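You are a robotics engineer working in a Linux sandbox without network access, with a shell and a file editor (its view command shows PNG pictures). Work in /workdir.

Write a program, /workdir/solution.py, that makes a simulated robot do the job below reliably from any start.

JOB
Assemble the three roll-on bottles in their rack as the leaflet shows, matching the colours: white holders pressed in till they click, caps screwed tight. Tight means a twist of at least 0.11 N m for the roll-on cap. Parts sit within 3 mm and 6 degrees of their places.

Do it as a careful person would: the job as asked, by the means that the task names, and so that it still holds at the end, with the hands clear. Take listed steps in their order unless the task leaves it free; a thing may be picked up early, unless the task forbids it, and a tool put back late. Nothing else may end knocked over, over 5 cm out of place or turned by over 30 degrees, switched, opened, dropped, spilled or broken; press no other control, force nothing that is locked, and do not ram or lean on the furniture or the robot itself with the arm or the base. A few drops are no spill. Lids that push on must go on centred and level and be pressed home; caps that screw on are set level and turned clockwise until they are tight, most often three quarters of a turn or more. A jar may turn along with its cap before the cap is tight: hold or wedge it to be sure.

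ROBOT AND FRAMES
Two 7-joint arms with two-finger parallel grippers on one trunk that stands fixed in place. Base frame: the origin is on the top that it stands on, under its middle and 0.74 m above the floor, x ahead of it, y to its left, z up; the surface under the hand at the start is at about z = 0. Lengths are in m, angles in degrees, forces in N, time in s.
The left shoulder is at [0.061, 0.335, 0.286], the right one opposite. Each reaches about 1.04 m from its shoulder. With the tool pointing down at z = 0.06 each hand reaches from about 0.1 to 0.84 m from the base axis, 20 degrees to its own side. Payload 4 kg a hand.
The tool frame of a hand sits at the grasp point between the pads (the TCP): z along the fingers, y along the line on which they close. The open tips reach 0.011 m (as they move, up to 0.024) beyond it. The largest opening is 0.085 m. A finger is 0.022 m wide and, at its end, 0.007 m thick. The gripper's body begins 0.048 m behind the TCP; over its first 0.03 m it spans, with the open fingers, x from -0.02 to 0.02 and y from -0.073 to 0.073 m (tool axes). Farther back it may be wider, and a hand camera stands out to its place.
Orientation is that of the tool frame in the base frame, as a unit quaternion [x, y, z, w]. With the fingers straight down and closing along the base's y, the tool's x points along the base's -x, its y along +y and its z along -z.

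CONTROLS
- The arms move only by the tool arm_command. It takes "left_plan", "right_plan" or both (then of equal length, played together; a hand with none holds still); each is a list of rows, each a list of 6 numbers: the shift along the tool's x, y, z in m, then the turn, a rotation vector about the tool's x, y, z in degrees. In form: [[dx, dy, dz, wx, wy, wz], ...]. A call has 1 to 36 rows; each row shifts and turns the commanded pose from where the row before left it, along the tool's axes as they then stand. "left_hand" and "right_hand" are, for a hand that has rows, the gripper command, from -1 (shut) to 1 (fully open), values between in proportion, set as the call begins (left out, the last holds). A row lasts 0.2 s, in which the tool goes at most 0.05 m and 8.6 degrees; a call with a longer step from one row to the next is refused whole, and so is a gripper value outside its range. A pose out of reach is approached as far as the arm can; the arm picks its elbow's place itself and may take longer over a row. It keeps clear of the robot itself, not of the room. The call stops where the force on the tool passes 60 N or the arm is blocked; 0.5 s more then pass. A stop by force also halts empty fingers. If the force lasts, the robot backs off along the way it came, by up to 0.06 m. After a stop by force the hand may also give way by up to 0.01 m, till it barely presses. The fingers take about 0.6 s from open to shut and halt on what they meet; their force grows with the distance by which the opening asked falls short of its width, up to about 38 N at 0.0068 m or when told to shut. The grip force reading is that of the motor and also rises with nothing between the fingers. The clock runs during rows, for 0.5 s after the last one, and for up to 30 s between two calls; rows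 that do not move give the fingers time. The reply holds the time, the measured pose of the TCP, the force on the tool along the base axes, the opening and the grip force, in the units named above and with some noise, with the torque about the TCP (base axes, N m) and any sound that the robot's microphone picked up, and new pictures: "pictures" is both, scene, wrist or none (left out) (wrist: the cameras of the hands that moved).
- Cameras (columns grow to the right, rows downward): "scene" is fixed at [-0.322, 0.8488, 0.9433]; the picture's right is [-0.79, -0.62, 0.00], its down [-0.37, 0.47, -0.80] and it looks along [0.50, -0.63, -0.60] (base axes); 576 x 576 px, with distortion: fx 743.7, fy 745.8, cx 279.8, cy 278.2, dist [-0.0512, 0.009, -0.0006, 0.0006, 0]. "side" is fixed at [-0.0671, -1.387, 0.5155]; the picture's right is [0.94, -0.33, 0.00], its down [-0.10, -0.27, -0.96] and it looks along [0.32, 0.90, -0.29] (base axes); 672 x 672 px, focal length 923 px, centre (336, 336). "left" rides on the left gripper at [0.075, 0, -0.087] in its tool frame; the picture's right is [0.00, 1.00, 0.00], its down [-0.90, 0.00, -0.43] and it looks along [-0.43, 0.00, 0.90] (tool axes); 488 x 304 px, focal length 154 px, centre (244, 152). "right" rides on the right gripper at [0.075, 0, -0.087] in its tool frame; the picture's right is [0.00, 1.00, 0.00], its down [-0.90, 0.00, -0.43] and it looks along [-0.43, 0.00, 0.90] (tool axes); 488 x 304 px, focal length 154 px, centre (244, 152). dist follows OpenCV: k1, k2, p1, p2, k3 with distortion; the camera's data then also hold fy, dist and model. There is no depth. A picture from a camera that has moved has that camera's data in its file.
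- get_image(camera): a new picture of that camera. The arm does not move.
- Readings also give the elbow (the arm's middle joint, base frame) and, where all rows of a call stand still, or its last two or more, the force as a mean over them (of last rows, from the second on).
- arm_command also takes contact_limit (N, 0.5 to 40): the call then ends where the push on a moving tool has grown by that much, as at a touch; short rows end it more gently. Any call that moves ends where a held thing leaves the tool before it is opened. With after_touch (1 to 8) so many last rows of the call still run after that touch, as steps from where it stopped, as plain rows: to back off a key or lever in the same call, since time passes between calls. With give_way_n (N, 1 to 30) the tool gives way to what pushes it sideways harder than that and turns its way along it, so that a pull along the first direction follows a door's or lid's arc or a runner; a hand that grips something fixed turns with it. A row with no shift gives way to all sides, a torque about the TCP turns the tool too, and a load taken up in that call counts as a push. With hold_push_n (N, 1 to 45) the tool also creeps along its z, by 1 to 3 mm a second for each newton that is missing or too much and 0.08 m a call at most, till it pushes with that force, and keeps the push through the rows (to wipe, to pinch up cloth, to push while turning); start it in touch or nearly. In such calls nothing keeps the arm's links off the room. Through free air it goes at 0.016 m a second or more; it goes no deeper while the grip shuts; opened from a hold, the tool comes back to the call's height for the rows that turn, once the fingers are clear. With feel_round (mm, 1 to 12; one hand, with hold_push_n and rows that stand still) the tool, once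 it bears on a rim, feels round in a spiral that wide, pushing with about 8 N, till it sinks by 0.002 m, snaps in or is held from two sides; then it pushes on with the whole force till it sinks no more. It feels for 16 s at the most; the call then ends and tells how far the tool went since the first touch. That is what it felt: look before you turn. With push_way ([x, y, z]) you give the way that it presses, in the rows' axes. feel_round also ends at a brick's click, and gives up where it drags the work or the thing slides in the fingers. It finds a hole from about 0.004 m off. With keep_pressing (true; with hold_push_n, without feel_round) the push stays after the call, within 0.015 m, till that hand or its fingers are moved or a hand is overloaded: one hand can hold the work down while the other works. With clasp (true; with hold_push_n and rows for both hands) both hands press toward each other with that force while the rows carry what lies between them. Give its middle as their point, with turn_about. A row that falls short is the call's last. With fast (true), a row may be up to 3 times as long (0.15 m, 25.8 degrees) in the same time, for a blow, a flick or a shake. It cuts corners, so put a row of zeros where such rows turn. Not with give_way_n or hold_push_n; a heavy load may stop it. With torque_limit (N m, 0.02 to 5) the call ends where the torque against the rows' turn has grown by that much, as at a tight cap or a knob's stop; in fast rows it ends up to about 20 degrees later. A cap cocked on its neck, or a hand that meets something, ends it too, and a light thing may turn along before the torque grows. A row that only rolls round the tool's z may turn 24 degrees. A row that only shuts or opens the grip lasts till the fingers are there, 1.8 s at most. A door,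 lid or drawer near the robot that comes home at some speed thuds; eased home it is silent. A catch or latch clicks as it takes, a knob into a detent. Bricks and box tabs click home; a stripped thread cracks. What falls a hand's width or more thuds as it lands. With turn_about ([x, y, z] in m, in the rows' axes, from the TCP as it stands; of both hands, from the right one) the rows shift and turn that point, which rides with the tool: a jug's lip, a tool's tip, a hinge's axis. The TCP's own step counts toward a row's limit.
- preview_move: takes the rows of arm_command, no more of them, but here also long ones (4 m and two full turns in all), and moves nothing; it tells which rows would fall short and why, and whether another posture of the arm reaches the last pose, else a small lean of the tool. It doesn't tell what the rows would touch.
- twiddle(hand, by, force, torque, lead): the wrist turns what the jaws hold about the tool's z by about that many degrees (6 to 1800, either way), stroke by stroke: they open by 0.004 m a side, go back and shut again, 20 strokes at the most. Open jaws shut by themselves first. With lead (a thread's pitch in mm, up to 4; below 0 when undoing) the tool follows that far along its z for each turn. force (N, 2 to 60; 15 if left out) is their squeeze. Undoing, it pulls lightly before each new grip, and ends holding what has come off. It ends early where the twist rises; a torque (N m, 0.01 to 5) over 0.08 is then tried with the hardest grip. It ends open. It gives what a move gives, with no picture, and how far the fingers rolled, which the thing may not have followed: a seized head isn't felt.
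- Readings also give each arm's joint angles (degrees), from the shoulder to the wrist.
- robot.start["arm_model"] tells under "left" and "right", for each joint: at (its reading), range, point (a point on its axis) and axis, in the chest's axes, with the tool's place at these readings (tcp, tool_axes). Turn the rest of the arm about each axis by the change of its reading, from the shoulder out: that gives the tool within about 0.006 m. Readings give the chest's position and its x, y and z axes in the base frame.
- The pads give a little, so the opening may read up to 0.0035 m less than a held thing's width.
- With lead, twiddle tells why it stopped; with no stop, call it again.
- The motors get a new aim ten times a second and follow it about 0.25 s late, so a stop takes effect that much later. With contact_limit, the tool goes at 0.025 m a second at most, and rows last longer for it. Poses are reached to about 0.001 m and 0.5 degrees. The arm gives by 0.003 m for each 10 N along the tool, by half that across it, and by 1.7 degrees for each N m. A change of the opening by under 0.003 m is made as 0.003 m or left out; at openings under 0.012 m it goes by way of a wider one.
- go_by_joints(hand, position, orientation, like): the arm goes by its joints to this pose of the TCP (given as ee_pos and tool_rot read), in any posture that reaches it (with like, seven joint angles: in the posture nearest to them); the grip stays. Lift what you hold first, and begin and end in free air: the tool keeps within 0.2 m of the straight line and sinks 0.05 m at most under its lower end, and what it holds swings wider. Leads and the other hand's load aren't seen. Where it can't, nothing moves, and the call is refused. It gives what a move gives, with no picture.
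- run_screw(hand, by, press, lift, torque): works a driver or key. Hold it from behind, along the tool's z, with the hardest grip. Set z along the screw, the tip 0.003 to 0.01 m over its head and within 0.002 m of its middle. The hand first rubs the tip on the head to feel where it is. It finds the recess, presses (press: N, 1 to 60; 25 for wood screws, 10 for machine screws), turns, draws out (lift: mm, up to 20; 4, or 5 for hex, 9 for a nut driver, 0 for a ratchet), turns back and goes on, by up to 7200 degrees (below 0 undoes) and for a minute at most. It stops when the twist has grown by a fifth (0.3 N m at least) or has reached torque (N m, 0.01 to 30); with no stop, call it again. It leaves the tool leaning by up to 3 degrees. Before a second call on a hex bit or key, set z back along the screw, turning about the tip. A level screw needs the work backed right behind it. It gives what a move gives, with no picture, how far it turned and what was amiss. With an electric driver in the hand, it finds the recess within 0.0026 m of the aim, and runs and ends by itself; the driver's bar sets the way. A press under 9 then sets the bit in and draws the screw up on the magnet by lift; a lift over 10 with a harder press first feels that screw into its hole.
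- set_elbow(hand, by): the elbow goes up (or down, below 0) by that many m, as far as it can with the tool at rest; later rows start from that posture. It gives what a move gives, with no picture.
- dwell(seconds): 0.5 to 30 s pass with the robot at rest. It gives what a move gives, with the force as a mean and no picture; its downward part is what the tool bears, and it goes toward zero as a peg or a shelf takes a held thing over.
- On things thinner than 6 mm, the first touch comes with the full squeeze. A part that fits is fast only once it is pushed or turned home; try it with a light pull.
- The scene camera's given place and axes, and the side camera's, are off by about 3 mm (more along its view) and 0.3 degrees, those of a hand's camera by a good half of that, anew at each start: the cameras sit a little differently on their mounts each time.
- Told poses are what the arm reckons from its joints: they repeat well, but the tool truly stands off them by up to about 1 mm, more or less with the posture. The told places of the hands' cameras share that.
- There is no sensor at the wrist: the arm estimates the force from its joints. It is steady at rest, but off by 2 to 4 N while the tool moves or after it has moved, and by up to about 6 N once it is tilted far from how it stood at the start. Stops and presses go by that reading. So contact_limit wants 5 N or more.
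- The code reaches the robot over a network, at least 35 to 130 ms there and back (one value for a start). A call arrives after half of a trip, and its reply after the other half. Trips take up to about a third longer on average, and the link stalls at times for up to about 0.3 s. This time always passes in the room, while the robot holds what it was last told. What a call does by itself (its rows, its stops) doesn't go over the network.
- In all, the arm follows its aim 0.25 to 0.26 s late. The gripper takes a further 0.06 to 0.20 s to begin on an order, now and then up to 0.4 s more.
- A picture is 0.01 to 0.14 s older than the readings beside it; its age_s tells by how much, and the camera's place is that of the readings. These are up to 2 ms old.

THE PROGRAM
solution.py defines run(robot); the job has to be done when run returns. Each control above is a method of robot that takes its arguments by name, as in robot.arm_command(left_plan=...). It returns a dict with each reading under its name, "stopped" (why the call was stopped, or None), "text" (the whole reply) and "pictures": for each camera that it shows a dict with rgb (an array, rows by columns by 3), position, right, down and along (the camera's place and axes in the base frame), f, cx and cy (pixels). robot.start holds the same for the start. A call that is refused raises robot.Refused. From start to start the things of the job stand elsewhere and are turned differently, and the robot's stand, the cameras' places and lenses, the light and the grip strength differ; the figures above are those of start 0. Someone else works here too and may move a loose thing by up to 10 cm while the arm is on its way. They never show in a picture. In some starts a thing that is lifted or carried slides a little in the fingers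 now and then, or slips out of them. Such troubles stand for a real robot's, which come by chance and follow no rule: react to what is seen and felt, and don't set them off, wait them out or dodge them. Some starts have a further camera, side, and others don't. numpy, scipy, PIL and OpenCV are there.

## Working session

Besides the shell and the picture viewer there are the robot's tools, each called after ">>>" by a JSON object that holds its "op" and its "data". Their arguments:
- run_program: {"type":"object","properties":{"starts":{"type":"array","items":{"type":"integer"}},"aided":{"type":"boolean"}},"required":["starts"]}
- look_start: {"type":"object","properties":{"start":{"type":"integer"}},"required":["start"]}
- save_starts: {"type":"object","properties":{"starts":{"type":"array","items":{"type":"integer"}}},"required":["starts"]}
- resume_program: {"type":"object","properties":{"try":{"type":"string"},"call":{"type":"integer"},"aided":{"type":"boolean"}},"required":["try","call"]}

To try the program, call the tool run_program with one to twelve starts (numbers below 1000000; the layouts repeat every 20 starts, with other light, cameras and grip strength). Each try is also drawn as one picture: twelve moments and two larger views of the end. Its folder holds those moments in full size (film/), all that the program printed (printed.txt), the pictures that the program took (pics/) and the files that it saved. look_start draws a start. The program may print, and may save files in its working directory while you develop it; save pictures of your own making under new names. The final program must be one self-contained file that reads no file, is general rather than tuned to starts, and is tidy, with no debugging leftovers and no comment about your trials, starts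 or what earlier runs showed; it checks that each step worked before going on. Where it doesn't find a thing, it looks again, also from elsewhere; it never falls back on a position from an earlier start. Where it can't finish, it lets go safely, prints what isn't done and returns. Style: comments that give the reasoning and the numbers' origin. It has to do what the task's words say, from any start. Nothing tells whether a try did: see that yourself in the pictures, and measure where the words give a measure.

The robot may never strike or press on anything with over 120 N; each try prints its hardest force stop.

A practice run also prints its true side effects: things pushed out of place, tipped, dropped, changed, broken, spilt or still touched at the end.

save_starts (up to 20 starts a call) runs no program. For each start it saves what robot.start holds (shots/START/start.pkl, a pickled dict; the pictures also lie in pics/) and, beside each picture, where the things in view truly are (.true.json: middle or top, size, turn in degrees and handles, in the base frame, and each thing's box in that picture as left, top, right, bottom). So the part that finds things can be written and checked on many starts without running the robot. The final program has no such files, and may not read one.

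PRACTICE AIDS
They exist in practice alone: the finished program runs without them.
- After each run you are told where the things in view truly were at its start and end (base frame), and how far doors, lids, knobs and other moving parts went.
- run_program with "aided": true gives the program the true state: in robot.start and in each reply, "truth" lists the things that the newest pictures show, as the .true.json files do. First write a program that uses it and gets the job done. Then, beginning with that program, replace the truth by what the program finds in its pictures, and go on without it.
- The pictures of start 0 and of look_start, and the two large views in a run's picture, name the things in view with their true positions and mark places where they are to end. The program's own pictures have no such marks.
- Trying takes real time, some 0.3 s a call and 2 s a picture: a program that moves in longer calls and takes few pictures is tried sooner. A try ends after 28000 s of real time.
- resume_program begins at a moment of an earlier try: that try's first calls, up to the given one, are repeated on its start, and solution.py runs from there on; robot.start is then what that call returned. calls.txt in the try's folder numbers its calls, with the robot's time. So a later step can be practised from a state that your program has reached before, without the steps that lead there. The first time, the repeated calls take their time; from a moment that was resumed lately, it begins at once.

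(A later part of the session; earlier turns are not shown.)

```bash
cd /workdir/w && cat src/2_vision.py
```

```text
# ---------------------------------------------------------------------------------- seeing

FINGER_TIP = 0.024  # beyond the TCP, at all openings under 0.05


def told_pose(picture):
    axes = np.array([picture[name] for name in ("right", "down", "along")]).T
    return Pose(np.array(picture["position"], float), Rot.from_matrix(axes))


class View:
    """A hand camera's picture, with the tool's pose and opening when it was taken."""

    def __init__(self, picture, tool, opening, mount):
        rgb = picture["rgb"].astype(np.float32)
        # Table and trays are grey and fill most of a picture: their tint is the camera's cast.
        lit = rgb[(rgb.min(2) > 45) & (rgb.max(2) < 250)]
        self.rgb = rgb / np.median(lit / lit.mean(1, keepdims=True), axis=0)
        red, green, blue = np.moveaxis(self.rgb, 2, 0)
        self.chroma = red - (green + blue) / 2 + 0.866j * (green - blue)
        # The told places of camera and tool disagree by up to 1 mm, whichever way the hand is
        # turned.  It is the tool that is steered, so the camera's place is reckoned from it.
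        self.frame = Pose(tool.pos, told_pose(picture).rot)
        self.focal = picture["f"]
        self.centre = np.array([picture["cx"], picture["cy"]]) - 0.5
        self.tool, self.opening = tool, opening
        self.set_mount(mount)

    def set_mount(self, mount):
        """`mount` is the camera's true pose, seen from the TCP along the camera's told axes."""
        self.mount, self.camera = mount, self.frame * mount
        self.axes = self.camera.rot.as_matrix()

    def depth(self, points):
        return (points - self.camera.pos) @ self.axes[:, 2]

    def project(self, points):
        local = (points - self.camera.pos) @ self.axes
        return self.focal * local[..., :2] / np.maximum(local[..., 2:], 1e-3) + self.centre

    def on_level(self, pixel, z):
        """Where the ray through a pixel comes down to height z (far off, if it never does)."""
        ray = self.axes @ np.r_[(pixel - self.centre) / self.focal, 1]
        return self.camera.pos + ray * (z - self.camera.pos[2]) / min(ray[2], -1e-3)

    def signal(self, name):
        """A picture in which the named colour is high; it mixes linearly across an edge."""
        if name == "white":
            return self.rgb.min(2)
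        if name == "dark":
            return 255 - self.rgb.mean(2)
        return (self.chroma * np.exp(-1j * np.radians(HUES[name]))).real

    def masks(self, colour):
        """Where the colour is, at several levels: balls are pale, and white is only lighter than its ground."""
        if colour == "white":
            light = cv2.GaussianBlur(self.signal("white"), (0, 0), 0.6)
            return [light > level for level in np.geomspace(70, 245, 20)]
        in_hue = abs(wrap(np.degrees(np.angle(self.chroma)) - HUES[colour])) < 32
        return [in_hue & (abs(self.chroma) > level * (8 + 0.13 * self.rgb.max(2))) for level in (1, 0.75, 0.55)]

    def shows(self, points, cover=()):
        """Which points are in the picture, and behind neither the gripper nor a shape of `cover`."""
        pixels = self.project(points)
        size = np.array(self.rgb.shape[1::-1])
        seen = (self.depth(points) > 0.02) & (pixels > 3).all(1) & (pixels < size - 4).all(1)
        for shape in cover:
            seen &= Polygon(self.project(shape)).distance(pixels) > 3
        to_tool = self.tool.inv()
        eye = to_tool(self.camera.pos)
        rays = to_tool(points) - eye
        inner = self.opening / 2 + 0.0025
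        tip = FINGER_TIP + 0.001 if self.opening < 0.07 else 0.015
        # Boxes round the palm, and round each side's finger and links.
        boxes = [np.array([[-0.025, -0.08, -0.1], [0.025, 0.08, -0.046]])]
        for side in (-1, 1):
            boxes.append(np.array([[-0.013, side * inner, -0.05], [0.013, side * (inner + 0.016), tip]]))
            boxes.append(np.array([[-0.02, side * inner, -0.05], [0.02, side * 0.08, tip - 0.04]]))
        for box in boxes:
            cuts = (box - eye)[:, None] / np.where(rays == 0, 1e-9, rays)
            enter, leave = cuts.min(0).max(1), cuts.max(0).min(1)
            seen &= ~((enter < leave) & (enter < 1))
        return seen


class Polygon:
    """The convex hull of some pixels."""

    def __init__(self, pixels):
        self.index = cv2.convexHull(pixels.astype(np.float32), returnPoints=False)[:, 0]
        self.corners = pixels[self.index]
        sides = np.roll(self.corners, -1, 0) - self.corners
        self.lengths = np.linalg.norm(sides, axis=1) + 1e-9
        self.normals = sides[:, ::-1] * [1, -1] / self.lengths[:, None]

    def distance(self, pixels):
        """How far pixels lie beyond its sides; below 0 inside."""
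        return ((pixels[:, None] - self.corners) * self.normals).sum(2).max(1)


def outline_samples(view, pose, outline, cover=()):
    """The points of a thing that the picture shows on that outline, a pixel apart, and its normals."""
    eye = pose.inv()(view.camera.pos) - UP * outline.pieces[0][0, 2]
    if not outline.seen_from[0] <= np.degrees(np.arcsin(eye[2] / np.linalg.norm(eye))) <= outline.seen_from[1]:
        return [], []
    polygons = [Polygon(view.project(pose(piece))) for piece in outline.pieces]
    points, normals = [], []
    for piece, polygon in zip(outline.pieces, polygons):
        corners, ends = piece[polygon.index], np.cumsum(polygon.lengths)
        along = np.arange(0, min(ends[-1], 2000))
        side = np.searchsorted(ends, along)
        rest, length = ends[side] - along, polygon.lengths[side]
        share = (rest / length)[:, None]
        samples = corners[side] * share + np.roll(corners, -1, 0)[side] * (1 - share)
        keep = view.shows(pose(samples), cover)
        if len(corners) == 4:  # blur rounds a rectangle's corners off
            keep &= np.minimum(rest, length - rest) > 2.5
        beyond = view.project(pose(samples)) + 1.5 * polygon.normals[side]
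        for other in polygons:
            if other is not polygon:
                keep &= other.distance(beyond) > 0
        points.append(samples[keep])
        normals.append(polygon.normals[side][keep])
    return np.vstack(points), np.vstack(normals)


def find_edges(signal, pixels, normals, reach, contrast):
    """For each pixel the place within `reach` along its normal where the signal falls."""
    steps = np.arange(-reach - 2, reach + 2.01, 0.25)  # so 8 steps are 2 px
    lines = pixels[:, None] + steps[:, None] * normals[:, None]
    values = map_coordinates(signal, [lines[..., 1], lines[..., 0]], order=1, mode="nearest")
    inside, outside, offsets = values[:, :-16], values[:, 16:], steps[8:-8]
    fall = (values[:, 4:-12] - values[:, 12:-4]) * np.exp(-(offsets / reach) ** 2 / 2)
    fall *= (outside < contrast * inside) & (inside - outside > 10)
    best, rows = fall.argmax(1), np.arange(len(pixels))
    found = (fall[rows, best] > 0) & (best > 0) & (best < len(offsets) - 1)
    slope = np.clip(-np.diff(values[rows[:, None], best[:, None] + np.arange(1, 16)]), 0, None) ** 2
    offset = offsets[best] + slope @ (np.arange(14) - 6.5) / 4 / (slope.sum(1) + 1e-9)
    return pixels + offset[:, None] * normals, found


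def nudged(pose, change):
    """The pose after a shift and a turn (rotation vector) in its own axes."""
    return pose * Pose(change[:3], Rot.from_rotvec(change[3:6], degrees=True))


@dataclass
class Fit:
    pose: Pose
    mount: Pose
    visible: np.ndarray  # pixels of each outline
    matched: np.ndarray  # those of them that lie within a pixel of an edge

    @property
    def share(self):
        return self.matched.sum() / max(self.visible.sum(), 1)


def fit(views, pose, shape, spread, frame=None, mount_spread=None, cover=(), reaches=(5, 3, 2, 2)):
    """Move a shape until its outlines lie on the pictures' edges.

    `spread` is how far it may plausibly shift along, and turn about, the axes of `frame` (or its
    own).  With `mount_spread` the camera's mount is fitted too.  Edges are sought within
    `reaches` pixels.
    """
    frame = frame or pose
    in_frame = frame.inv() * pose
    spread = np.r_[spread, np.zeros(6) if mount_spread is None else mount_spread]
    free, first_mount = spread > 0, views[0].mount

    def unpack(guess):
        change = np.zeros(12)
        change[free] = guess * spread[free]
        mount = nudged(first_mount, change[6:])
        if mount_spread is not None:
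            for view in views:
                view.set_mount(mount)
        return nudged(frame, change) * in_frame, mount

    def misses(guess):
        now = unpack(guess)[0]
        return np.concatenate([((view.project(now(points)) - edges) * normals).sum(1)
                               for view, points, edges, normals in matches])

    guess = np.zeros(free.sum())
    for reach in reaches:
        now, matches, owners, visible = unpack(guess)[0], [], [], np.zeros(len(shape))
        for view, (i, outline) in product(views, enumerate(shape)):
            points, normals = outline_samples(view, now, outline, cover)
            if len(points):
                edges, found = find_edges(view.signal(outline.signal), view.project(now(points)),
                                          normals, reach, outline.contrast)
                visible[i] += len(points)
                owners += [i] * found.sum()
                if found.any():
                    matches.append((view, points[found], edges[found], normals[found]))
        if len(owners) < 12:
            return Fit(*unpack(0 * guess), visible, 0 * visible)
        # Edges scatter by about 0.3 px, and more than that at first; neighbours err alike.
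        scale = 0.3 if reach <= 2 else 1.0
        guess = least_squares(lambda g: np.r_[robust(misses(g) / scale) / 2, g], guess, max_nfev=12).x
    return Fit(*unpack(guess), visible, np.bincount(owners, abs(misses(guess)) < 1, len(shape)))


def robust(misses):
    """Residuals whose squares are Cauchy's loss, so that stray edges count for little."""
    return np.sign(misses) * np.sqrt(np.log1p(misses ** 2))


def on_table(point):
    """Whether a point is in the part of the table that the hands can work on."""
    return 0.05 < point[0] < 0.66 and abs(point[1]) < 0.75


def spot_rack(view):
    """The rack's rough pose, from the row of three patches in a map of the plane of its top."""
    cell = 0.002
    xs, ys = np.arange(0.0, 0.5, cell), np.arange(-0.36, 0.4, cell)
    grid = np.stack([*np.meshgrid(xs, ys), np.full((len(ys), len(xs)), RACK_TOP)], -1)
    pixels = view.project(grid).astype(np.float32)
    maps = [cv2.remap(view.masks(c)[0].astype(np.float32), pixels, None, cv2.INTER_LINEAR) for c in HUES]
    offsets = np.arange(-17, 18) * cell
    kernel_grid = np.stack([*np.meshgrid(offsets, offsets), np.zeros((35, 35))], -1).reshape(-1, 3)
    best = (0.0, None)
    for yaw in range(0, 360, 4):
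        beyond = (abs(turned(-yaw).apply(kernel_grid)[:, :2]) - np.array(PATCH_SIZE) / 2).max(1)
        patch, margin = beyond < 0, (beyond > 0.002) & (beyond < 0.008)
        kernel = (patch / patch.sum() - margin / margin.sum()).reshape(35, 35).astype(np.float32)
        total = 0
        for i, colour_map in enumerate(maps):
            shift = turned(yaw).apply([PITCH * (i - 1), PATCH_Y, 0]) / cell
            total = total + cv2.warpAffine(cv2.filter2D(colour_map, -1, kernel) / 3,
                                           np.array([[1, 0, -shift[0]], [0, 1, -shift[1]]]), (len(xs), len(ys)))
        row, column = np.unravel_index(total.argmax(), total.shape)
        if total[row, column] > best[0]:
            best = (total[row, column], upright(xs[column], ys[row], 0, yaw))
    return best[1] if best[0] > 0.4 else None


def blobs(view, kind, colour, cover):
    """The convex hulls of a colour's patches that are about the size of such a part."""
    # A bottle's patches are joined across its labels.
    gap = int(view.focal * 0.025 / view.camera.pos[2]) | 1 if kind == "bottle" else 3
    corners = np.array([[-0.5, 0], [0.5, 0], [0, -0.5], [0, 0.5]], np.float32)
    hulls = []
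    for mask in view.masks(colour):
        mask = cv2.morphologyEx(mask.astype(np.uint8), cv2.MORPH_CLOSE, np.ones((gap, gap), np.uint8))
        for contour in cv2.findContours(mask, cv2.RETR_LIST, cv2.CHAIN_APPROX_SIMPLE)[0]:
            if cv2.contourArea(contour, oriented=True) < 0:  # not a hole
                hull = cv2.convexHull((contour.astype(np.float32) + corners).reshape(-1, 2))
                place = view.on_level(centroid(hull), HEIGHT[kind] / 2)
                size = cv2.contourArea(hull) * (view.depth(place) / view.focal / WIDTH[kind]) ** 2
                if (on_table(place) and 0.35 < size < 7 and view.shows(place[None], cover)[0]
                        and all(overlap(hull, other) < 0.85 for other in hulls)):
                    hulls.append(hull)
    return hulls


def centroid(hull):
    moments = cv2.moments(hull)
    return np.array([moments["m10"], moments["m01"]]) / max(moments["m00"], 1e-9)


def silhouette(view, pose, points):
    return cv2.convexHull(view.project(pose(points)).astype(np.float32))


def overlap(first, second):
    """Intersection over union of two convex polygons."""
    areas = cv2.contourArea(first), cv2.contourArea(second)
    shared = min(max(cv2.intersectConvexConvex(first, second)[0], 0), *areas)
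    return shared / max(sum(areas) - shared, 1e-9)


def stances(kind, fallen):
    """The ways in which a part can rest, as lists of its turns."""
    yaws = range(0, 90, 10) if kind == "bottle" else [0]
    standing = [[turned(yaw) for yaw in yaws]]
    if not fallen or kind == "ball":
        return standing
    lying = [tipped(heading, LYING[kind]) for heading in range(0, 360, 20)]
    return standing + [[tipped(yaw, 180) for yaw in yaws], lying]


def spot(view, kind, colour, fallen, ground, cover):
    """For each blob of the colour that could be such a part, the poses that explain it best."""
    found = []
    choices = [[(rot, resting_height(kind, rot)) for rot in stance] for stance in stances(kind, fallen)]
    for blob in blobs(view, kind, colour, cover):
        aim = centroid(blob)
        level = ground(view.on_level(aim, RACK_TOP + WIDTH[kind] / 2))[0]
        for choice in choices:
            guesses = []
            for rot, height in choice:
                middle = view.on_level(aim, level + height)
                pose = posed(kind, middle, rot)
                pose = pose.shifted(middle - view.on_level(centroid(silhouette(view, pose, SURFACE[kind])), middle[2]))
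                guesses.append(Thing(kind, colour, pose, overlap(silhouette(view, pose, SURFACE[kind]), blob)))
                if guesses[-1].score < 0.15:
                    break
            best = max(guesses, key=lambda thing: thing.score)
            if best.score > 0.45:
                found.append(best)
                if abs(best.pose.tilt - 90) < 45:  # a blob hardly tells one end from the other
                    found.append(replace(best, pose=posed(kind, best.middle, turned(180) * best.pose.rot)))
    return found


def distinct(things, alike=False):
    """Of several things at one place (and `alike` in kind and stance), the one that explains most."""
    kept = []
    for thing in sorted(things, key=lambda thing: (0.45 - thing.score) * thing.extent):
        rivals = [other for other in kept
                  if not alike or other.kind == thing.kind and other.pose.axis @ thing.pose.axis > 0.8]
        if all(np.linalg.norm(thing.middle - other.middle) > 0.014 for other in rivals):
            kept.append(thing)
    return kept


def refine(views, thing, rise=0.0, tilt=0.0, cover=()):
    """The part's exact pose; its height, and its tilt if it lies, may be off by so much."""
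    lying = abs(thing.pose.tilt - 90) < 45
    yaw = 10 if thing.kind == "bottle" or lying else 0
    tilt *= lying
    found = fit(views, thing.pose, outlines(thing.kind, thing.colour), [0.005, 0.005, rise, tilt, tilt, yaw],
                frame=Pose(thing.middle, Rot.identity()), cover=cover)
    # A mouth that should show and doesn't means that the part is the other way round.
    weakest = ((found.matched + 3) / (found.visible + 3)).min()
    return replace(thing, pose=found.pose, score=found.share - max(0.35 - weakest, 0), extent=found.visible.sum())


def gilding(view, cap):
    """How much more golden than its own colour a cap is at its band, on the camera's side."""
    ring = circle(WIDTH["cap"] / 2, CAP_BAND - 0.001)
    nearest = np.argsort(ring @ cap.pose.inv()(view.camera.pos))[-len(ring) // 3:]
    pixels = view.project(cap.pose(ring[nearest]))
    hue = HUES[cap.colour]
    off_hue = (view.chroma * np.exp(-1j * np.radians(hue))).imag * np.sign(wrap(GOLD - hue))
    return map_coordinates(off_hue, pixels.T[::-1], order=1, mode="nearest").mean()


def settled(views, thing, ground):
    """The part on the nearest level of the ground, scored for how well it rests there."""
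    gap = min((level - thing.surface[:, 2].min() for level in ground(thing.middle)), key=abs)
    score = thing.score - max(abs(gap) - 0.003, 0) / 0.02  # two pictures give a height to 3 mm
    score -= 0.05 * (1 - thing.pose.axis[2])  # a part seldom lands upside down
    if thing.kind == "cap":  # its outline is alike both ways round; the band reads 25 and more
        score += 0.2 * np.clip(np.mean([gilding(view, thing) for view in views]) / 25, 0, 1)
    return replace(thing, pose=thing.pose.shifted(UP * gap), score=score)


def identify(views, sorts, fallen, ground, cover):
    """The parts of these sorts (kind, colour) that all the pictures bear out, the best first.

    `ground` gives the heights that a thing at some place may rest on, the likeliest first.
    Real parts show 0.7 and more of their outline, drawings and labels under 0.5.
    """
    spotted = [thing for view in views for sort in sorts for thing in spot(view, *sort, fallen, ground, cover)]
    found = [settled(views, refine(views, thing, rise=0.008, tilt=8, cover=cover), ground)
             for thing in distinct(spotted, alike=True)]
    note("all", [(str(t), (t.middle * 1000).round().tolist(), round(t.pose.tilt), round(bearing(t.pose.axis)), round(float(t.score), 2), round((t.score - .45) * t.extent)) for t in found if t.score > 0.5])
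    return distinct([thing for thing in found if thing.score > 0.55])
```

```bash
cd /workdir/w && cat src/3_arm.py && sed -n 1,300p src/4_job.py
```

```text
# ---------------------------------------------------------------------------------- moving

UPPER_ARM, FOREARM, WRIST = 0.421, 0.314, 0.31  # between the joints and on to the TCP, as in the arm model
NEAREST, FARTHEST = 0.26, 0.71  # the wrist's distance from the shoulder that the elbow allows
JOINT_ROOM = np.array([150, 110, 150, 143, 150, 105, 150])  # their ranges, less some room for fine moves
SWING_HEIGHT = 0.21  # while its lean changes, the tool may sink by 0.05 m
OPEN = 0.085


def tool_rot(heading, lean=0.0):
    """Fingers down, camera on the side `heading`, the wrist leant to that side by `lean`."""
    return tipped(heading + 180, 180 - lean)


def heading_of(rot):
    return bearing(rot.apply([0, 1, 0])) + 90


def tip_towards(heading, axis):
    """By how much an axis has tipped from the vertical towards `heading`."""
    return np.degrees(np.arctan2(axis @ towards(heading), axis[2]))


class Arm:
    """One arm with its gripper and camera."""

    def __init__(self, robot, side):
        self.robot, self.side = robot, side
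        self.sign = 1 if side == "left" else -1
        self.shoulder = np.array([0.06, 0.33 * self.sign, 0.286])
        self.reply = robot.start
        camera = told_pose(robot.start["pictures"][side])
        self.mount = Pose(self.pose.pos, camera.rot).inv() * camera
        self.heard = ""
        self.aim = self.pose  # rows start from the commanded pose, which the robot doesn't tell

    def reading(self, name):
        return self.reply[f"{self.side}_{name}"]

    @property
    def pose(self):
        return Pose(np.array(self.reading("ee_pos"), float), Rot.from_quat(self.reading("tool_rot")))

    @property
    def opening(self):
        return self.reading("gripper_width")

    def wrist(self, pose):
        return pose([0, 0, -WRIST]) - self.shoulder

    def joints(self, pose):
        """The joint angles for a pose with the elbow on top; None if it is out of reach."""
        wrist = self.wrist(pose)
        span = np.linalg.norm(wrist)
        if not NEAREST - 1e-6 <= span <= FARTHEST:
            return None
        bend = np.arccos((span ** 2 - UPPER_ARM ** 2 - FOREARM ** 2) / (2 * UPPER_ARM * FOREARM))
        pitch = np.arccos(wrist[2] / span) - np.arctan2(FOREARM * np.sin(bend), UPPER_ARM + FOREARM * np.cos(bend))
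        forearm = tipped(bearing(wrist), np.degrees(pitch + bend))
        roll, nod, twist = (forearm.inv() * pose.rot * turned(180)).as_euler("ZYZ", degrees=True)
        if abs(roll) > 130:  # the same pose with the wrist bent the other way
            roll, nod, twist = wrap(roll + 180), -nod, wrap(twist + 180)
        angles = np.array([-bearing(wrist), np.degrees(pitch), 0, np.degrees(bend), roll, nod, twist])
        angles[::2] *= self.sign
        return angles if (abs(angles) <= JOINT_ROOM).all() else None

    def strain(self, pose):
        """A cost that grows towards the wrist's limits and where it is straight; infinite out of reach."""
        way = [self.joints(stage) for stage in [pose] + self.way_out(pose, 0.18)]
        if any(angles is None for angles in way) or abs(np.diff(way, axis=0))[:, ::2].max() > 90:
            return np.inf
        roll, nod, twist = way[0][4:]
        return (twist / 110) ** 4 + (roll / 60) ** 2 + max(15 - abs(nod), 0) / 5

    def way_out(self, pose, height):
        """From a pose straight up to `height`; a hand that leans much goes higher, and then upright."""
        if pose.tilt > 155:
            return [self.raised(pose, height)]
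        high = self.raised(pose, max(height, SWING_HEIGHT))
        return [high, self.raised(Pose(high.pos, tool_rot(heading_of(pose.rot))))]

    def raised(self, pose, height=0.0):
        """The pose raised to `height`, and out of the zone round the shoulder that the wrist can't enter."""
        wrist = self.wrist(pose)
        lacking = NEAREST ** 2 - wrist[:2] @ wrist[:2]
        return pose.shifted(UP * max(np.sqrt(lacking) - wrist[2] if lacking > 0 else 0, height - pose.pos[2], 0))

    def take(self, reply):
        """Note the reply of a call that may have ended anywhere."""
        self.reply = reply
        self.heard += str(reply.get("heard", ""))
        self.aim = self.pose
        return reply

    def follow(self, poses, opening=None, rest=0, **options):
        """One row to each pose and `rest` rows standing still; gives why it stopped, or None."""
        rows, last = [], self.aim
        for pose in poses:
            step = last.inv() * pose
            rows.append([float(v) for v in (*step.pos, *step.rot.as_rotvec(degrees=True))])
            last = pose
        rows += [[0.0] * 6] * rest
        if opening is not None:
            options[f"{self.side}_hand"] = float(np.clip(2 * opening / OPEN - 1, -1, 1))
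        if self.take(self.robot.arm_command(**{f"{self.side}_plan": rows}, **options))["stopped"]:
            return self.reply["stopped"]
        # The tool scatters by some 0.4 mm round the commanded pose; a larger gap means that
        # the command itself has changed.
        gap = last.inv() * self.pose
        if np.linalg.norm(gap.pos) < 0.0015 and gap.rot.magnitude() < np.radians(1):
            self.aim = nudged(last, 0.5 * np.r_[gap.pos, gap.rot.as_rotvec(degrees=True)])
        return None

    def move(self, goal, **options):
        """Straight to a near goal, by up to 0.04 m and 8 degrees a row."""
        shift, turn = goal.pos - self.aim.pos, (self.aim.rot.inv() * goal.rot).as_rotvec()
        count = int(max(np.linalg.norm(shift) / 0.04, np.degrees(np.linalg.norm(turn)) / 8)) + 1
        return self.follow([Pose(self.aim.pos + shift * share, self.aim.rot * Rot.from_rotvec(turn * share))
                            for share in np.arange(1, count + 1) / count], **options)

    def swing(self, pose):
        """Go to a pose by the joints; gives why the arm stopped, or None.

        Steered by rows over long ways, the first and third joints wind up against each other
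        until one is at its limit.
        """
        like = self.joints(pose)
        if like is None:
            return "out of reach"
        return self.take(self.robot.go_by_joints(hand=self.side, position=pose.pos.tolist(),
                                                 orientation=pose.rot.as_quat().tolist(), like=like.tolist()))["stopped"]

    def travel(self, goal, height, opening=None):
        """Up to `height`, across, and down to the goal, through free air."""
        stopped = None
        if np.linalg.norm((goal.pos - self.aim.pos)[:2]) > 0.01 or (self.aim.rot.inv() * goal.rot).magnitude() > 0.1:
            up, *across = self.way_out(self.aim, height) + self.way_out(goal, height)[::-1]
            if up.pos[2] > self.aim.pos[2] + 0.002:
                stopped = self.move(up)
            for pose in across:
                stopped = stopped or self.swing(pose)
        stopped = stopped or self.move(goal, opening=opening, rest=2)
        if stopped or np.linalg.norm(self.pose.pos - goal.pos) > 0.005:
            raise Trouble(f"the {self.side} arm didn't get there ({stopped or 'out of reach'})")

    def turn(self, angle, step, **options):
        """Roll about the tool's z, clockwise from above, by `step` a row."""
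        count = int(abs(angle) / step) + 1
        return self.follow([nudged(self.aim, np.r_[np.zeros(5), angle * k / count])
                            for k in range(1, count + 1)], **options)

    def rise(self, by, **options):
        return self.move(self.aim.shifted(UP * by), **options)

    def grip(self, opening):
        self.follow([], opening=opening, rest=4)

    def look(self):
        picture = self.robot.get_image(camera=self.side)["pictures"][self.side]
        return View(picture, self.pose, self.opening, self.mount)

    def go_home(self, height=0.2):
        """Out of the other arm's way, and higher than the leaflet (0.265 m)."""
        self.travel(Pose(np.array([0.3, 0.43 * self.sign, 0.36]), tool_rot(-20 * self.sign)), height, OPEN)


# ---------------------------------------------------------------------------------- gripping

# How far above a part's foot the finger tips take it: a bottle clear of the rack's top, a holder
# by the upper 9 mm of its cup, a ball 3 mm under its middle, a cap by its upper 22 mm.
GRIP = {"bottle": 0.035, "holder": 0.011, "ball": 0.0052, "cap": 0.014}
FINGER_WIDTH = 0.022
ROOM = 0.018  # by how much the fingers open wider than a part to go round it
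LEANS = (0, 5, 8, 11, 14, 17, 20)  # near the shoulder the wrist has to lean away from it
# Between these leans lies a quarter turn of a part.  Beyond them the camera, on one side, and
# the fingers' links, on the other, come within 0.01 m of the ground.
TURNING_LEANS = (35, 20, 0, -20, -35, -55)
AIMS = (0, 90, -90)  # the tips that a fallen part is set down with

# Upright cylinders (x, y, radius, top) round the robot's own mast and the arms' feet.
ROBOT = [(0.0, 0.0, 0.075, 0.11), (-0.04, 0.0, 0.04, 0.5), (0.06, 0.33, 0.06, 0.4), (0.06, -0.33, 0.06, 0.4)]


def cylinders_round(thing):
    """Two upright cylinders that cover a part, standing or lying."""
    radius = WIDTH[thing.kind] * (0.65 if thing.kind == "bottle" else 0.5)
    return [(*thing.pose(UP * HEIGHT[thing.kind] * share)[:2], radius, thing.surface[:, 2].max())
            for share in (0.25, 0.75)]


def clearance(balls, obstacles):
    """The least gap between balls (x, y, z, radius) and upright cylinders."""
    cylinders = np.array(obstacles)
    beside = np.linalg.norm(balls[:, None, :2] - cylinders[:, :2], axis=2) - cylinders[:, 2]
    above = balls[:, 2:3] - cylinders[:, 3]
    gaps = np.where(np.minimum(beside, above) > 0, np.hypot(beside, above), np.maximum(beside, above))
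    return (gaps - balls[:, 3:]).min()


def hindrance(arm, tool, opening, obstacles):
    """What it costs to bring the hand to a pose: the strain on the arm, and nearness to things."""
    half = opening / 2
    camera_and_wrist = [[0.075, 0, -0.087, 0.03]] + [[0, 0, -back, 0.048] for back in (0.11, 0.18, 0.25, 0.31)]
    fingers = [ball for side in (-1, 1) for ball in (
        [0, side * (half + 0.002), 0.015, 0.011], [0, side * (half + 0.01), -0.015, 0.015],
        [0, side * 0.05, -0.06, 0.025])]
    balls = np.array(camera_and_wrist + fingers)
    gap = clearance(np.c_[tool(balls[:, :3]), balls[:, 3]], obstacles)
    return arm.strain(tool) + 800 * max(0.012 - gap, 0) + 3000 * max(-gap, 0)


def hold_for(kind, lean):
    """An upright part's pose in the frame of a tool that takes it with this lean."""
    rot = tool_rot(0, lean).inv()
    # A leaning finger reaches lower with one corner: a ball goes near that, to spare its seat.
    aside = 0.006 if kind == "ball" and lean else 0.0
    dip = (FINGER_WIDTH / 2 - aside) * np.sin(np.radians(lean)) if kind == "ball" else 0.0
    return Pose(np.array([aside, 0, FINGER_TIP]) - rot.apply(UP * (GRIP[kind] + dip * 0.7)), rot)


def turning_hold(kind, lean, tips):
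    """The hold for taking a part with this lean at the first of two tips and leaving it at the second.

    The finger tips go 4 mm past the part's middle, if their corners then stay 2 mm off the ground.
    """
    ups = [tipped(0, -tip).apply(UP) for tip in tips]
    heights = [max(FINGER_WIDTH / 2 * abs(np.sin(np.radians(lean + tip - tips[0]))) + 0.002
                   - resting_height(kind, tipped(0, tip)), -0.004) for tip in tips]
    point = UP * HEIGHT[kind] / 2 + np.linalg.pinv(ups, rcond=0.3) @ heights
    rot = tool_rot(0, lean - tips[0])
    return Pose(point - rot.apply(UP * FINGER_TIP), rot).inv()


def tool_for(held, foot, heading):
    """The tool's pose that stands the held part upright at `foot`."""
    return Pose(np.array(foot, float), turned(heading)) * held.inv()


def sides(thing):
    """The headings from which the fingers can take a part by its width."""
    if 10 < thing.pose.tilt < 170:
        return bearing(thing.pose.axis) + np.array([0, 180])
    return thing.pose.yaw + np.arange(0, 360, 90 if thing.kind == "bottle" else 15)


def lie_in_hand(view, part):
    """How far towards the camera's side the held part's top is; None if it isn't seen.

    One camera can't tell a slide along the fingers from one across them: both show in this.
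    In the gripper's shadow, a holder may show only a quarter of its outline.
    """
    pads = view.tool * Pose(UP * (FINGER_TIP - 0.005), part.pose.rot)
    spread = [0.004, 0.0005, 0, 0, 0 if part.kind == "ball" else 6, 0]
    found = fit([view], view.tool * part.pose, outlines(part.kind, part.colour), spread, pads, reaches=(6, 3, 2, 2))
    top = (view.tool.inv() * found.pose)(UP * HEIGHT[part.kind])
    note("in hand", round((top - part.pose(UP * HEIGHT[part.kind]))[0] * 1000, 1), round(found.share, 2))
    return top[0] if found.share > 0.15 else None


@dataclass
class Load:
    """A part in the fingers."""
    part: Thing  # with its pose in the tool's frame
    origin: Pose  # of the tool, where it took the part
    lie: float = None  # see lie_in_hand


# ---------------------------------------------------------------------------------- the job

CLEAR = 0.118  # a capped bottle in the rack is 0.102 high
TOUCH = 7  # N; the force reading is off by up to 4 N in motion
TIGHT = 0.16  # N m: the 0.11 asked for, and a margin for the reading
LEAD = 2.5  # mm that a cap sinks in a turn
TRIES = 7
# Where the hand looks for parts (y to the arm's own side): over its tray, then all round that.
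LOOKOUTS = ((0.35, 0.36), (0.27, 0.08), (0.45, 0.17), (0.27, 0.55), (0.48, 0.45), (0.24, -0.1))


def shade(kind, colour):
    """The colour of the part that belongs to the bottle of this colour."""
    return "white" if kind == "holder" else colour


class Job:
    def __init__(self, robot):
        self.robot = robot
        self.left, self.right = Arm(robot, "left"), Arm(robot, "right")
        # Bottles and holders are on the left tray, balls and caps on the right one.
        self.kinds = {self.left: ("bottle", "holder"), self.right: ("ball", "cap")}
        self.to_do = [(kind, colour) for kind in HEIGHT for colour in HUES]
        self.rack = None
        self.tops = dict.fromkeys(HUES, RACK_TOP)  # how high each pocket is built up
        self.load = None
        self.fallen = False  # whether parts may have fallen over
        self.failed_headings = []  # from which the fingers didn't get the present part
        self.leaflet = None  # the x of its foot

    # -- the rack

    def seat(self, colour, z):
        """The point at height z on the axis of that colour's pocket."""
        return self.rack([PITCH * (list(HUES).index(colour) - 1), POCKET_Y, z])

    def stacks(self, rack, but=None):
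        """Cylinders round what stands in the pockets of a rack at that pose."""
        return [rack(cylinder(0.021, RACK_TOP, top) + [PITCH * (i - 1), POCKET_Y, 0])
                for i, (colour, top) in enumerate(self.tops.items()) if top > RACK_TOP and colour != but]

    def obstacles(self, others=(), but=None):
        """Upright cylinders round the robot, the rack, the leaflet and other parts."""
        found = ROBOT + [shape for other in others for shape in cylinders_round(other)]
        found += [(*self.rack([x, 0, 0])[:2], 0.045, RACK_TOP) for x in (-PITCH, 0, PITCH)]
        found += [(*self.seat(colour, 0)[:2], 0.02, top) for colour, top in self.tops.items() if colour != but]
        # The leaflet leans back; unless measured, it is taken to be as near as it can be.
        return found + [((self.leaflet or 0.46) + back, y, 0.06, top) for y in np.arange(-0.7, -0.05, 0.05)
                        for back, top in ((0.06, 0.1), (0.11, 0.27))]

    def ground(self, point):
        """The heights that a part at this place may rest on, the likeliest first."""
        if (abs(self.rack.inv()(point)[:2]) < np.array(RACK_SIZE) / 2).all():
            return RACK_TOP, HOME["bottle"], 0.0
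        return TRAY_FLOOR, 0.0

    def find_rack(self, arm):
        """Look for the rack from above; gives the picture that showed it."""
        for x, y, heading in ((0.23, 0.04, 0), (0.23, -0.06, -30 * arm.sign), (0.33, 0.12, 0), (0.18, 0.04, 40)):
            arm.travel(Pose(np.array([x, y, 0.28]), tool_rot(heading)), 0.2)
            view = arm.look()
            pose = spot_rack(view)
            if pose is not None:
                found = fit([view], pose, outlines("rack", None), [0.005, 0.005, 0, 0, 0, 4], cover=self.stacks(pose))
                if found.share > 0.6:
                    self.rack = found.pose
                    return view
        raise Trouble("the rack is not to be seen")

    def calibrate(self, arm):
        """The camera sits up to 2 mm off its told place, and a pocket leaves 0.75 mm of play.

        Turned round the tool's axis, a wrong mount makes the rack seem to wander; the mount is
        the one for which it stands still.
        """
        for _ in range(3):
            views = [self.find_rack(arm)]
            for twist in (-120, -40, 40, 120):
                heading = bearing(self.rack.pos - arm.shoulder) + twist
                arm.travel(arm.raised(Pose(self.rack.pos + UP * 0.12, tool_rot(heading))), 0.12)
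                views.append(arm.look())
            found = fit(views, self.rack, outlines("rack", None), [0.005, 0.005, 0, 0, 0, 4],
                        mount_spread=[0.002] * 3 + [0.25] * 3)
            note("calibration", found.pose.pos, found.pose.yaw, found.share, found.mount.pos, found.mount.rot.as_rotvec(degrees=True))
            if found.share > 0.9:
                self.rack, arm.mount = found.pose, found.mount
                return
        raise Trouble(f"the {arm.side} camera's pictures of the rack don't agree")

    def track_rack(self, view):
        """Correct the rack's pose from a close picture; false if it doesn't show the rack there."""
        cover = self.stacks(self.rack)
        if self.load:
            cover.append(view.tool(self.load.part.surface))
        found = fit([view], self.rack, outlines("rack", None), [0.003, 0.003, 0, 0, 0, 1.5], cover=cover)
        note("rack", (found.pose.pos - self.rack.pos) * 1000, round(wrap(found.pose.yaw - self.rack.yaw), 2), round(found.share, 2), found.matched.sum())
        good = found.share > 0.75 and found.matched.sum() > 80
        if good:
            self.rack = found.pose
        return good

    def look_over_rack(self, arm):
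        """Measure the rack from straight above its patches, where nothing hides them."""
        for _ in range(3):
            rot = arm.aim.rot
            above = self.rack([0, PATCH_Y, 0.27]) + towards(heading_of(rot)) * 0.02
            pose = arm.raised(Pose(above - rot.apply([0.075, 0, -0.087]), rot))
            if arm.strain(pose) < np.inf:
                arm.travel(pose, pose.pos[2])
                if self.track_rack(arm.look()):
                    return
            self.find_rack(arm)
        raise Trouble("the rack doesn't keep its place")

    def seat_heading(self, arm, held, kind, colour):
        """What the best way to turn the hand over a seat costs, and its turn from the rack."""
        options, obstacles = [], self.obstacles(but=colour)
        # A bottle fits its pocket four ways.  The patches show best with the camera on their side.
        for turn in range(-180, 180, 90 if kind == "bottle" else 15):
            tool = tool_for(held, self.seat(colour, HOME[kind]), self.rack.yaw - 90 + turn)
            options.append(((turn / 90) ** 2 + hindrance(arm, tool, WIDTH[kind] + 0.012, obstacles), turn - 90))
        return min(options)

    def hover(self, arm, held, kind, colour):
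        """Go over a seat and measure the rack from there.

        Gives the picture, and the tool's pose as a function of the height of the part's foot.
        """
        def tool_at(z):
            return tool_for(held, self.seat(colour, z), self.rack.yaw + turn)

        measured = False
        for _ in range(4):
            cost, turn = self.seat_heading(arm, held, kind, colour)
            if cost == np.inf:
                raise Trouble(f"the {colour} pocket is out of reach")
            arm.travel(tool_at(CLEAR), tool_at(CLEAR).pos[2])
            view = arm.look()
            if self.load:
                self.check_load(arm, view)
            if self.track_rack(view) or measured:
                return view, tool_at
            before = self.rack
            self.look_over_rack(arm)
            measured = np.linalg.norm(self.rack.pos - before.pos) < 0.003
        raise Trouble("the rack doesn't keep its place")

    # -- finding parts

    def survey(self, arm, poses):
        """The loose parts of this arm's kinds that the pictures from these poses show."""
        views = []
        for pose in poses:
            arm.travel(arm.raised(pose), CLEAR + FINGER_TIP, OPEN)
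            views.append(arm.look())
        sorts = sorted({(kind, shade(kind, colour)) for kind, colour in self.to_do if kind in self.kinds[arm]})
        built = [self.seat(colour, 0)[:2] for colour, top in self.tops.items() if top > RACK_TOP]
        return [thing for thing in identify(views, sorts, self.fallen, self.ground)
                if all(np.linalg.norm(thing.middle[:2] - seat) > 0.02 for seat in built)]

    def views_round(self, arm, point):
        """Two poses of the hand that look down at a point from opposite sides."""
        headings = bearing(point - arm.shoulder) + np.array([-110, 110])
        return [Pose(point * [1, 1, 0] + towards(heading) * 0.045 + UP * 0.15, tool_rot(heading)) for heading in headings]

    def find(self, arm, kind, colour):
        """Gives the part, and the others round it."""
        def wanted(things):
            return [thing for thing in things if (thing.kind, thing.colour) == (kind, colour)]

        for x, y in LOOKOUTS:
            things = self.survey(arm, [Pose(np.array([x, (y + aside) * arm.sign, 0.27]), tool_rot(0))
                                       for aside in (-0.08, 0.08)])
            caps = [thing.middle[0] for thing in things if thing.kind == "cap"]
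            if self.leaflet is None and len(caps) == len(HUES):
                self.leaflet = np.median(caps) + 0.095  # it stands 0.1 m behind their row
            for thing in wanted(things):
                near = [thing]
                if self.fallen:  # how it rests shows only from near by
                    poses = self.views_round(arm, thing.middle)
                    near = self.survey(arm, poses) if all(arm.strain(arm.raised(p)) < np.inf for p in poses) else []
                for part in wanted(near):
                    if np.linalg.norm(part.middle - thing.middle) < 0.03:
                        return part, [other for other in distinct(near + things)
                                      if np.linalg.norm(other.middle - part.middle) > 0.015]
        raise Trouble(f"no {colour} {kind} is to be seen")

    # -- taking parts

    def cost_to_take(self, arm, thing, held, obstacles):
        tool = thing.pose * held.inv()
        again = sum(max(np.cos(np.radians(heading_of(tool.rot) - failed)), 0) for failed in self.failed_headings)
        return hindrance(arm, tool, WIDTH[thing.kind] + ROOM, obstacles) + 15 * again

    def plan_grip(self, arm, thing, colour, others):
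        """The hold that reaches both a standing part and its seat, and the part as that hold sees it."""
        kind, options, obstacles = thing.kind, [], self.obstacles(others)
        for lean in LEANS:
            if options and lean > min(option[0] for option in options):
```

```bash
cd /workdir/w && sed -n 300,640p src/4_job.py
```

```text
            if options and lean > min(option[0] for option in options):
                break
            held = hold_for(kind, lean)
            at_seat = self.seat_heading(arm, hold_for(kind, 0) if kind == "ball" else held, kind, colour)[0]
            for heading in sides(thing):
                facing = replace(thing, pose=posed(kind, thing.middle, turned(heading)))
                options.append((lean + at_seat + self.cost_to_take(arm, facing, held, obstacles), facing, held))
        return self.cheapest(options, thing)

    def bare_places(self, arm):
        """Free, flat places between the trays; only so far from the shoulder can the hand lean back."""
        arm.travel(Pose(np.array([0.42, 0.02, 0.27]), tool_rot(0)), CLEAR + FINGER_TIP, 0.04)
        view = arm.look()
        light = cv2.GaussianBlur(view.signal("white"), (0, 0), 0.7)
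        disc = np.vstack([circle(radius, 0) for radius in np.arange(0.003, 0.045, 0.003)])
        places = []
        for x, y in product(np.arange(0.38, 0.55, 0.02), np.arange(-0.14, 0.2, 0.02)):
            values = map_coordinates(light, view.project(disc + [x, y, 0]).T[::-1], order=1)
            # A tray's rim is under half as light as the table; shadows are paler than that.
            places.append((values.min() / max(values.max(), 1), np.array([x, y, 0.0])))
        evenest = max(evenness for evenness, _ in places)
        note("bare", evenest, sum(evenness > min(0.75, evenest - 0.05) for evenness, _ in places))
        return [place for evenness, place in places if evenness > min(0.75, evenest - 0.05)
                and 0.46 < np.linalg.norm((place - arm.shoulder)[:2]) < 0.56][::2]

    def plan_turn(self, arm, thing, others, places):
        """Like plan_grip, for a fallen part; also gives the pose to set it down in.

        That is upright if the hand can lean so, or else lying the best way for the next turn.
        """
        kind, options, obstacles = thing.kind, [], self.obstacles(others)

        @cache
        def set_down(lean, tip, new_tip):
            held = turning_hold(kind, lean, (tip, new_tip))
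            choices = [(np.inf, held, None)]
            for place, turn in product(places, (0, -15, 15, -45, 45, -90, 90, -130, 130)):
                rot = tipped(bearing(place - arm.shoulder) + turn, new_tip)
                pose = posed(kind, place + UP * resting_height(kind, rot), rot)
                cost = hindrance(arm, pose * held.inv(), WIDTH[kind] + 0.012, obstacles)
                if abs(new_tip) > 45 and cost < np.inf:
                    next_tool = Pose(place + UP * 0.035, tool_rot(bearing(pose.axis), max(TURNING_LEANS)))
                    cost += 15 + min(hindrance(arm, next_tool, WIDTH[kind] + ROOM, obstacles), 15)
                choices.append((cost, held, pose))
            return min(choices, key=lambda choice: choice[0])

        for heading, lean, aim in product(sides(thing), TURNING_LEANS, AIMS):
            tip = round(tip_towards(heading, thing.pose.axis)) if thing.pose.tilt < 170 else 180
            turn = np.clip(lean + wrap(aim - tip), min(TURNING_LEANS), max(TURNING_LEANS)) - lean
            new_tip = wrap(tip + turn)
            if abs(new_tip - aim) <= 8:  # it rocks the rest of the way when let go
                facing = replace(thing, pose=posed(kind, thing.middle, tipped(heading, tip)))
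                cost = self.cost_to_take(arm, facing, turning_hold(kind, lean, (tip, new_tip)), obstacles)
                if cost < np.inf:
                    more, held, pose = set_down(lean, tip, new_tip)
                    options.append((cost + more + abs(lean) / 50, facing, held, pose))
        return self.cheapest(options, thing)

    @staticmethod
    def cheapest(options, thing):
        cost, *plan = min(options, key=lambda option: option[0], default=[np.inf])
        note("plan", round(cost, 1))
        if cost == np.inf:
            raise Trouble(f"the {thing} is out of reach")
        return plan

    def seize(self, arm, thing, held):
        """Look once more from just above a part, and close the fingers on it with this hold."""
        width, tool = WIDTH[thing.kind], thing.pose * held.inv()
        over_top = UP * (thing.surface[:, 2].max() - tool(UP * FINGER_TIP)[2] + 0.008)
        arm.travel(tool.shifted(over_top + UP * 0.018), CLEAR + FINGER_TIP, width + ROOM)
        seen = refine([arm.look()], thing)
        note("close", seen.pose.pos, (seen.middle - thing.middle) * 1000, round(wrap(seen.pose.yaw - thing.pose.yaw), 1), round(seen.score, 2))
        if seen.score < 0.55:
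            raise Trouble(f"the {thing} is not where it was")
        tool = seen.pose * held.inv()
        self.failed_headings.append(heading_of(tool.rot))
        arm.move(tool.shifted(over_top))
        if arm.move(tool, contact_limit=TOUCH) and arm.pose.pos[2] > tool.pos[2] + 0.002:
            raise Trouble(f"the fingers met something on the way to the {thing}")
        arm.grip(width - 0.008)
        if abs(arm.opening - width) > 0.004:
            raise Trouble(f"the fingers missed the {thing}")
        self.failed_headings.pop()
        # The fingers centre the part between them; the rest is as the tool really stands.
        self.load = Load(replace(thing, pose=Pose(arm.pose.inv()(seen.pose.pos) * [1, 0, 1], held.rot)), tool)

    def pick(self, arm, kind, colour):
        """Take the part of that kind for that bottle, after standing it up if it has fallen over."""
        for _ in range(4):
            thing, others = self.find(arm, kind, shade(kind, colour))
            if thing.pose.tilt <= 10:
                break
            print(f"Standing up the fallen {thing}.")
            thing, held, pose = self.plan_turn(arm, thing, others, self.bare_places(arm))
            self.seize(arm, thing, held)
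            self.set_down(arm, pose * self.load.part.pose.inv())
        else:
            raise Trouble(f"the {thing} doesn't stay upright")
        self.seize(arm, *self.plan_grip(arm, thing, colour, others))
        part = self.load.part
        if kind == "ball":  # it is upright however the hand is turned
            part.pose = posed(kind, part.middle, hold_for(kind, 0).rot)
        self.load.lie = lie_in_hand(arm.look(), part)
        if self.load.lie is None:
            self.let_go(arm)
            raise Trouble(f"the {thing} doesn't sit right in the fingers")

    def holds_load(self, arm):
        return self.load is not None and arm.opening > WIDTH[self.load.part.kind] - 0.005

    def check_load(self, arm, view):
        part = self.load.part
        if not self.holds_load(arm):
            raise Trouble(f"the {part} slipped out of the fingers")
        lie = lie_in_hand(view, part)
        # Two pictures of a part that kept its place differ by up to 1.5 mm.
        if lie is None or abs(lie - self.load.lie) > 0.0025:
            raise Trouble(f"the {part} slid in the fingers")

    def set_down(self, arm, tool):
        """Carry the load to just over that pose of the tool, lower it to a touch and let go."""
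        arm.travel(tool.shifted(UP * 0.025), CLEAR + 0.06)
        arm.move(tool.shifted(UP * -0.008), contact_limit=TOUCH)
        self.let_go(arm)

    def let_go(self, arm):
        arm.grip(min(arm.opening + 0.013, OPEN))
        self.load = None

    def empty_hand(self, arm):
        """After a mishap: what is still in the hand goes back to where it came from."""
        try:
            if self.holds_load(arm):
                self.set_down(arm, self.load.origin)
                return
        except (Trouble, self.robot.Refused) as trouble:
            print(f"Couldn't put the {self.load.part} back: {trouble}.")
            if self.holds_load(arm):
                arm.rise(-arm.aim.pos[2], contact_limit=TOUCH)
        self.let_go(arm)

    # -- putting parts in

    def lower(self, arm, tool_at, start, end):
        """Line up with the foot at `start`, then go down to a touch."""
        # Moves of under 1 mm are not made, so each correction goes with a step up or down.
        for above in (0.006, 0.003, 0, 0.003, 0):
            goal = tool_at(start + above)
            stopped = arm.move(goal, rest=1)
            if stopped:
                raise Trouble(f"the {arm.side} arm was stopped over the rack ({stopped})")
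            if not above and np.linalg.norm((arm.pose.pos - goal.pos)[:2]) < 0.0007:
                break
        note("lined up", (arm.pose.pos - tool_at(start).pos) * 1000)
        arm.move(tool_at(end), contact_limit=TOUCH)
        note("foot", arm.pose.pos[2] - tool_at(0).pos[2])
        if self.load and not self.holds_load(arm):
            raise Trouble(f"the {self.load.part} slipped out of the fingers")

    def press(self, arm, force, **options):
        """Push straight down; true if that made something click."""
        arm.follow([], rest=8, hold_push_n=force, push_way=arm.pose.rot.inv().apply(-UP).tolist(), **options)
        note("pressed", force, arm.pose.pos[2], arm.heard)
        return "snap" in arm.heard

    def feel_way_in(self, arm, inside):
        """If the load has caught on a rim, feel round until the tool is lower than that pose."""
        for reach in (3, 4):
            if arm.pose.pos[2] > inside.pos[2]:
                self.press(arm, 6, feel_round=reach)
        if arm.pose.pos[2] > inside.pos[2]:
            raise Trouble(f"the {self.load.part} caught on a rim")

    def put_bottle(self, arm, tool_at):
        self.lower(arm, tool_at, RACK_TOP + 0.004, HOME["bottle"] - 0.004)
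        self.feel_way_in(arm, tool_at(HOME["bottle"] + 0.008))
        self.let_go(arm)

    def put_holder(self, arm, tool_at):
        """A holder clicks at 15 to 28 N; from 30 N on it may slide in the fingers."""
        arm.heard = ""
        self.lower(arm, tool_at, HOME["bottle"] + HEIGHT["bottle"] + 0.004, HOME["holder"] - 0.002)
        clicked = any(self.press(arm, force) for force in (15, 22, 30)) or self.press(arm, 36, feel_round=4)
        self.let_go(arm)
        if not clicked:
            raise Trouble("the holder didn't click")

    def press_holder_home(self, arm, tool_at):
        """Press on a holder that stands in the neck, with fingers that are narrower than its rim."""
        arm.grip(0.013)
        home = HOME["holder"] + HEIGHT["holder"] - GRIP["holder"]
        arm.heard = ""
        self.lower(arm, tool_at, home + 0.014, home - 0.002)
        if not any(self.press(arm, force) or arm.pose.pos[2] < tool_at(home + 0.002).pos[2] for force in (20, 32, 45)):
            raise Trouble("the holder doesn't go home")

    def put_ball(self, arm, tool_at):
        """The finger tips stop 1 mm over the holder's rim, and the ball drops the last 5 mm."""
        rim = HOME["holder"] + HEIGHT["holder"]
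        self.lower(arm, tool_at, rim + 0.004, rim + 0.001 - (self.load.part.pose.pos[2] - FINGER_TIP))
        self.let_go(arm)

    def put_cap(self, arm, tool_at):
        """A cap meets the thread 4 mm over its home.  From 1 mm aside it catches on the holder's rim."""
        self.lower(arm, tool_at, 0.096, HOME["cap"] - 0.002)
        self.feel_way_in(arm, tool_at(HOME["cap"] + 0.009))
        arm.turn(30, 7, hold_push_n=4)
        self.load = None  # on the thread, it would lift the bottle with it
        self.screw(arm)

    def screw_cap_home(self, arm, tool_at):
        """Take hold of a cap that stands on its bottle."""
        arm.grip(WIDTH["cap"] + 0.014)
        arm.move(tool_at(HOME["cap"] + 0.005), contact_limit=TOUCH)
        arm.grip(0)
        arm.turn(30, 7, hold_push_n=4, torque_limit=0.3)
        self.screw(arm)

    def screw(self, arm):
        """A cap takes about one and a half turns.  The square pocket keeps the bottle from turning."""
        for _ in range(3):
            arm.take(self.robot.twiddle(hand=arm.side, by=720, torque=0.25, lead=LEAD))
            if self.twist_borne(arm) > TIGHT:
                return
        raise Trouble("the cap doesn't get tight")

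    def twist_borne(self, arm):
        """Twist the cap in small steps, so as not to turn the rack, which gives at 0.5 N m.

        The torque reading shifts by 0.1 N m with each move but is steady at rest, so the twist is
        taken as its drop when the fingers open.
        """
        arm.grip(0)
        free = arm.reading("torque")[2]
        for _ in range(5):
            arm.turn(2.5, 5, rest=3)
            if arm.reading("torque")[2] > free + 0.25:
                break
        loaded = arm.reading("torque")[2]
        self.let_go(arm)
        note("twist", loaded - arm.reading("torque")[2])
        return loaded - arm.reading("torque")[2]

    # -- checking

    def height_at_seat(self, views, kind, colour):
        """By how much the pictures show a part at its seat to stand proud; None if it isn't there.

        A part that is there shows 0.6 and more of its outline, an empty seat up to 0.3.
        """
        shape = outlines(kind, shade(kind, colour), seated=True)
        fits = [fit(views, Pose(self.seat(colour, HOME[kind] + proud), self.rack.rot), shape,
                    [0.0007, 0.0007, 0.002, 0, 0, 1.5 if kind == "bottle" else 0],
                    cover=self.stacks(self.rack, but=colour), reaches=(3, 2, 2)) for proud in (0, 0.006, 0.012)]
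        best = max(fits, key=lambda found: found.share)
        note("at seat", kind, [(((f.pose.pos - self.seat(colour, HOME[kind])) * 1000).round(1).tolist(), round(f.share, 2)) for f in fits])
        return best.pose.pos[2] - HOME[kind] if best.share > 0.45 else None

    def inspect(self, arm, kind, colour):
        """Like height_at_seat, from two sides: that tells a height to 1 mm, one picture only to 3."""
        views = []
        for pose in self.views_round(arm, self.seat(colour, 0)):
            arm.travel(arm.raised(pose), CLEAR + FINGER_TIP, OPEN)
            views.append(arm.look())
        return self.height_at_seat(views, kind, colour)

    def is_home(self, arm, kind, colour):
        arm.rise(max(CLEAR + FINGER_TIP - arm.aim.pos[2], 0), rest=2)
        view = arm.look()
        self.track_rack(view)
        proud = self.height_at_seat([view], kind, colour)
        if proud is None or proud > 0.002:
            proud = self.inspect(arm, kind, colour)
        return proud is not None and proud < 0.003

    # -- the whole

    def assemble(self, arm, kind, colour):
        """Put one part in, and see that it is home."""
        put = {"bottle": self.put_bottle, "holder": self.put_holder, "ball": self.put_ball, "cap": self.put_cap}[kind]
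        finish = {"holder": self.press_holder_home, "cap": self.screw_cap_home}.get(kind)
        self.failed_headings, unseen, taken = [], 0, False
        for _ in range(TRIES):
            note("=====", kind, colour)
            try:
                # After a mishap the part may be at its seat, home or not.
                tool_at = self.hover(arm, hold_for(kind, 0), kind, colour)[1] if taken else None
                if not taken or self.inspect(arm, kind, colour) is None:
                    taken = False
                    self.pick(arm, kind, colour)
                    taken = True
                    put(arm, self.hover(arm, self.load.part.pose, kind, colour)[1])
                elif finish:
                    arm.travel(tool_at(CLEAR), CLEAR + FINGER_TIP)
                    finish(arm, tool_at)
                if not self.is_home(arm, kind, colour):
                    raise Trouble(f"the pictures don't show the {shade(kind, colour)} {kind} at home")
                self.tops[colour] = HOME[kind] + HEIGHT[kind]
                self.to_do.remove((kind, colour))
                return
            except (Trouble, self.robot.Refused) as trouble:
                print(f"Mishap: {trouble}.")
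                note(arm.look() and "")
                self.fallen = True
                self.empty_hand(arm)

    def do(self):
        self.right.go_home(height=0.36)
        self.left.go_home(height=0.36)
        self.calibrate(self.right)
        self.right.go_home()
        self.calibrate(self.left)
        for arm, kinds in self.kinds.items():
            self.fallen = False
            for kind, colour in product(kinds, HUES):
                # A part can go in only if those under it are in.
                if next(step for step in self.to_do if step[1] == colour) == (kind, colour):
                    self.assemble(arm, kind, colour)
            arm.go_home()


def run(robot):
    job = Job(robot)
    try:
        job.do()
    except (Trouble, robot.Refused) as trouble:
        print(f"Stopping: {trouble}.")
    for kind, colour in job.to_do:
        print(f"Not done: the {kind} for the {colour} pocket.")
```

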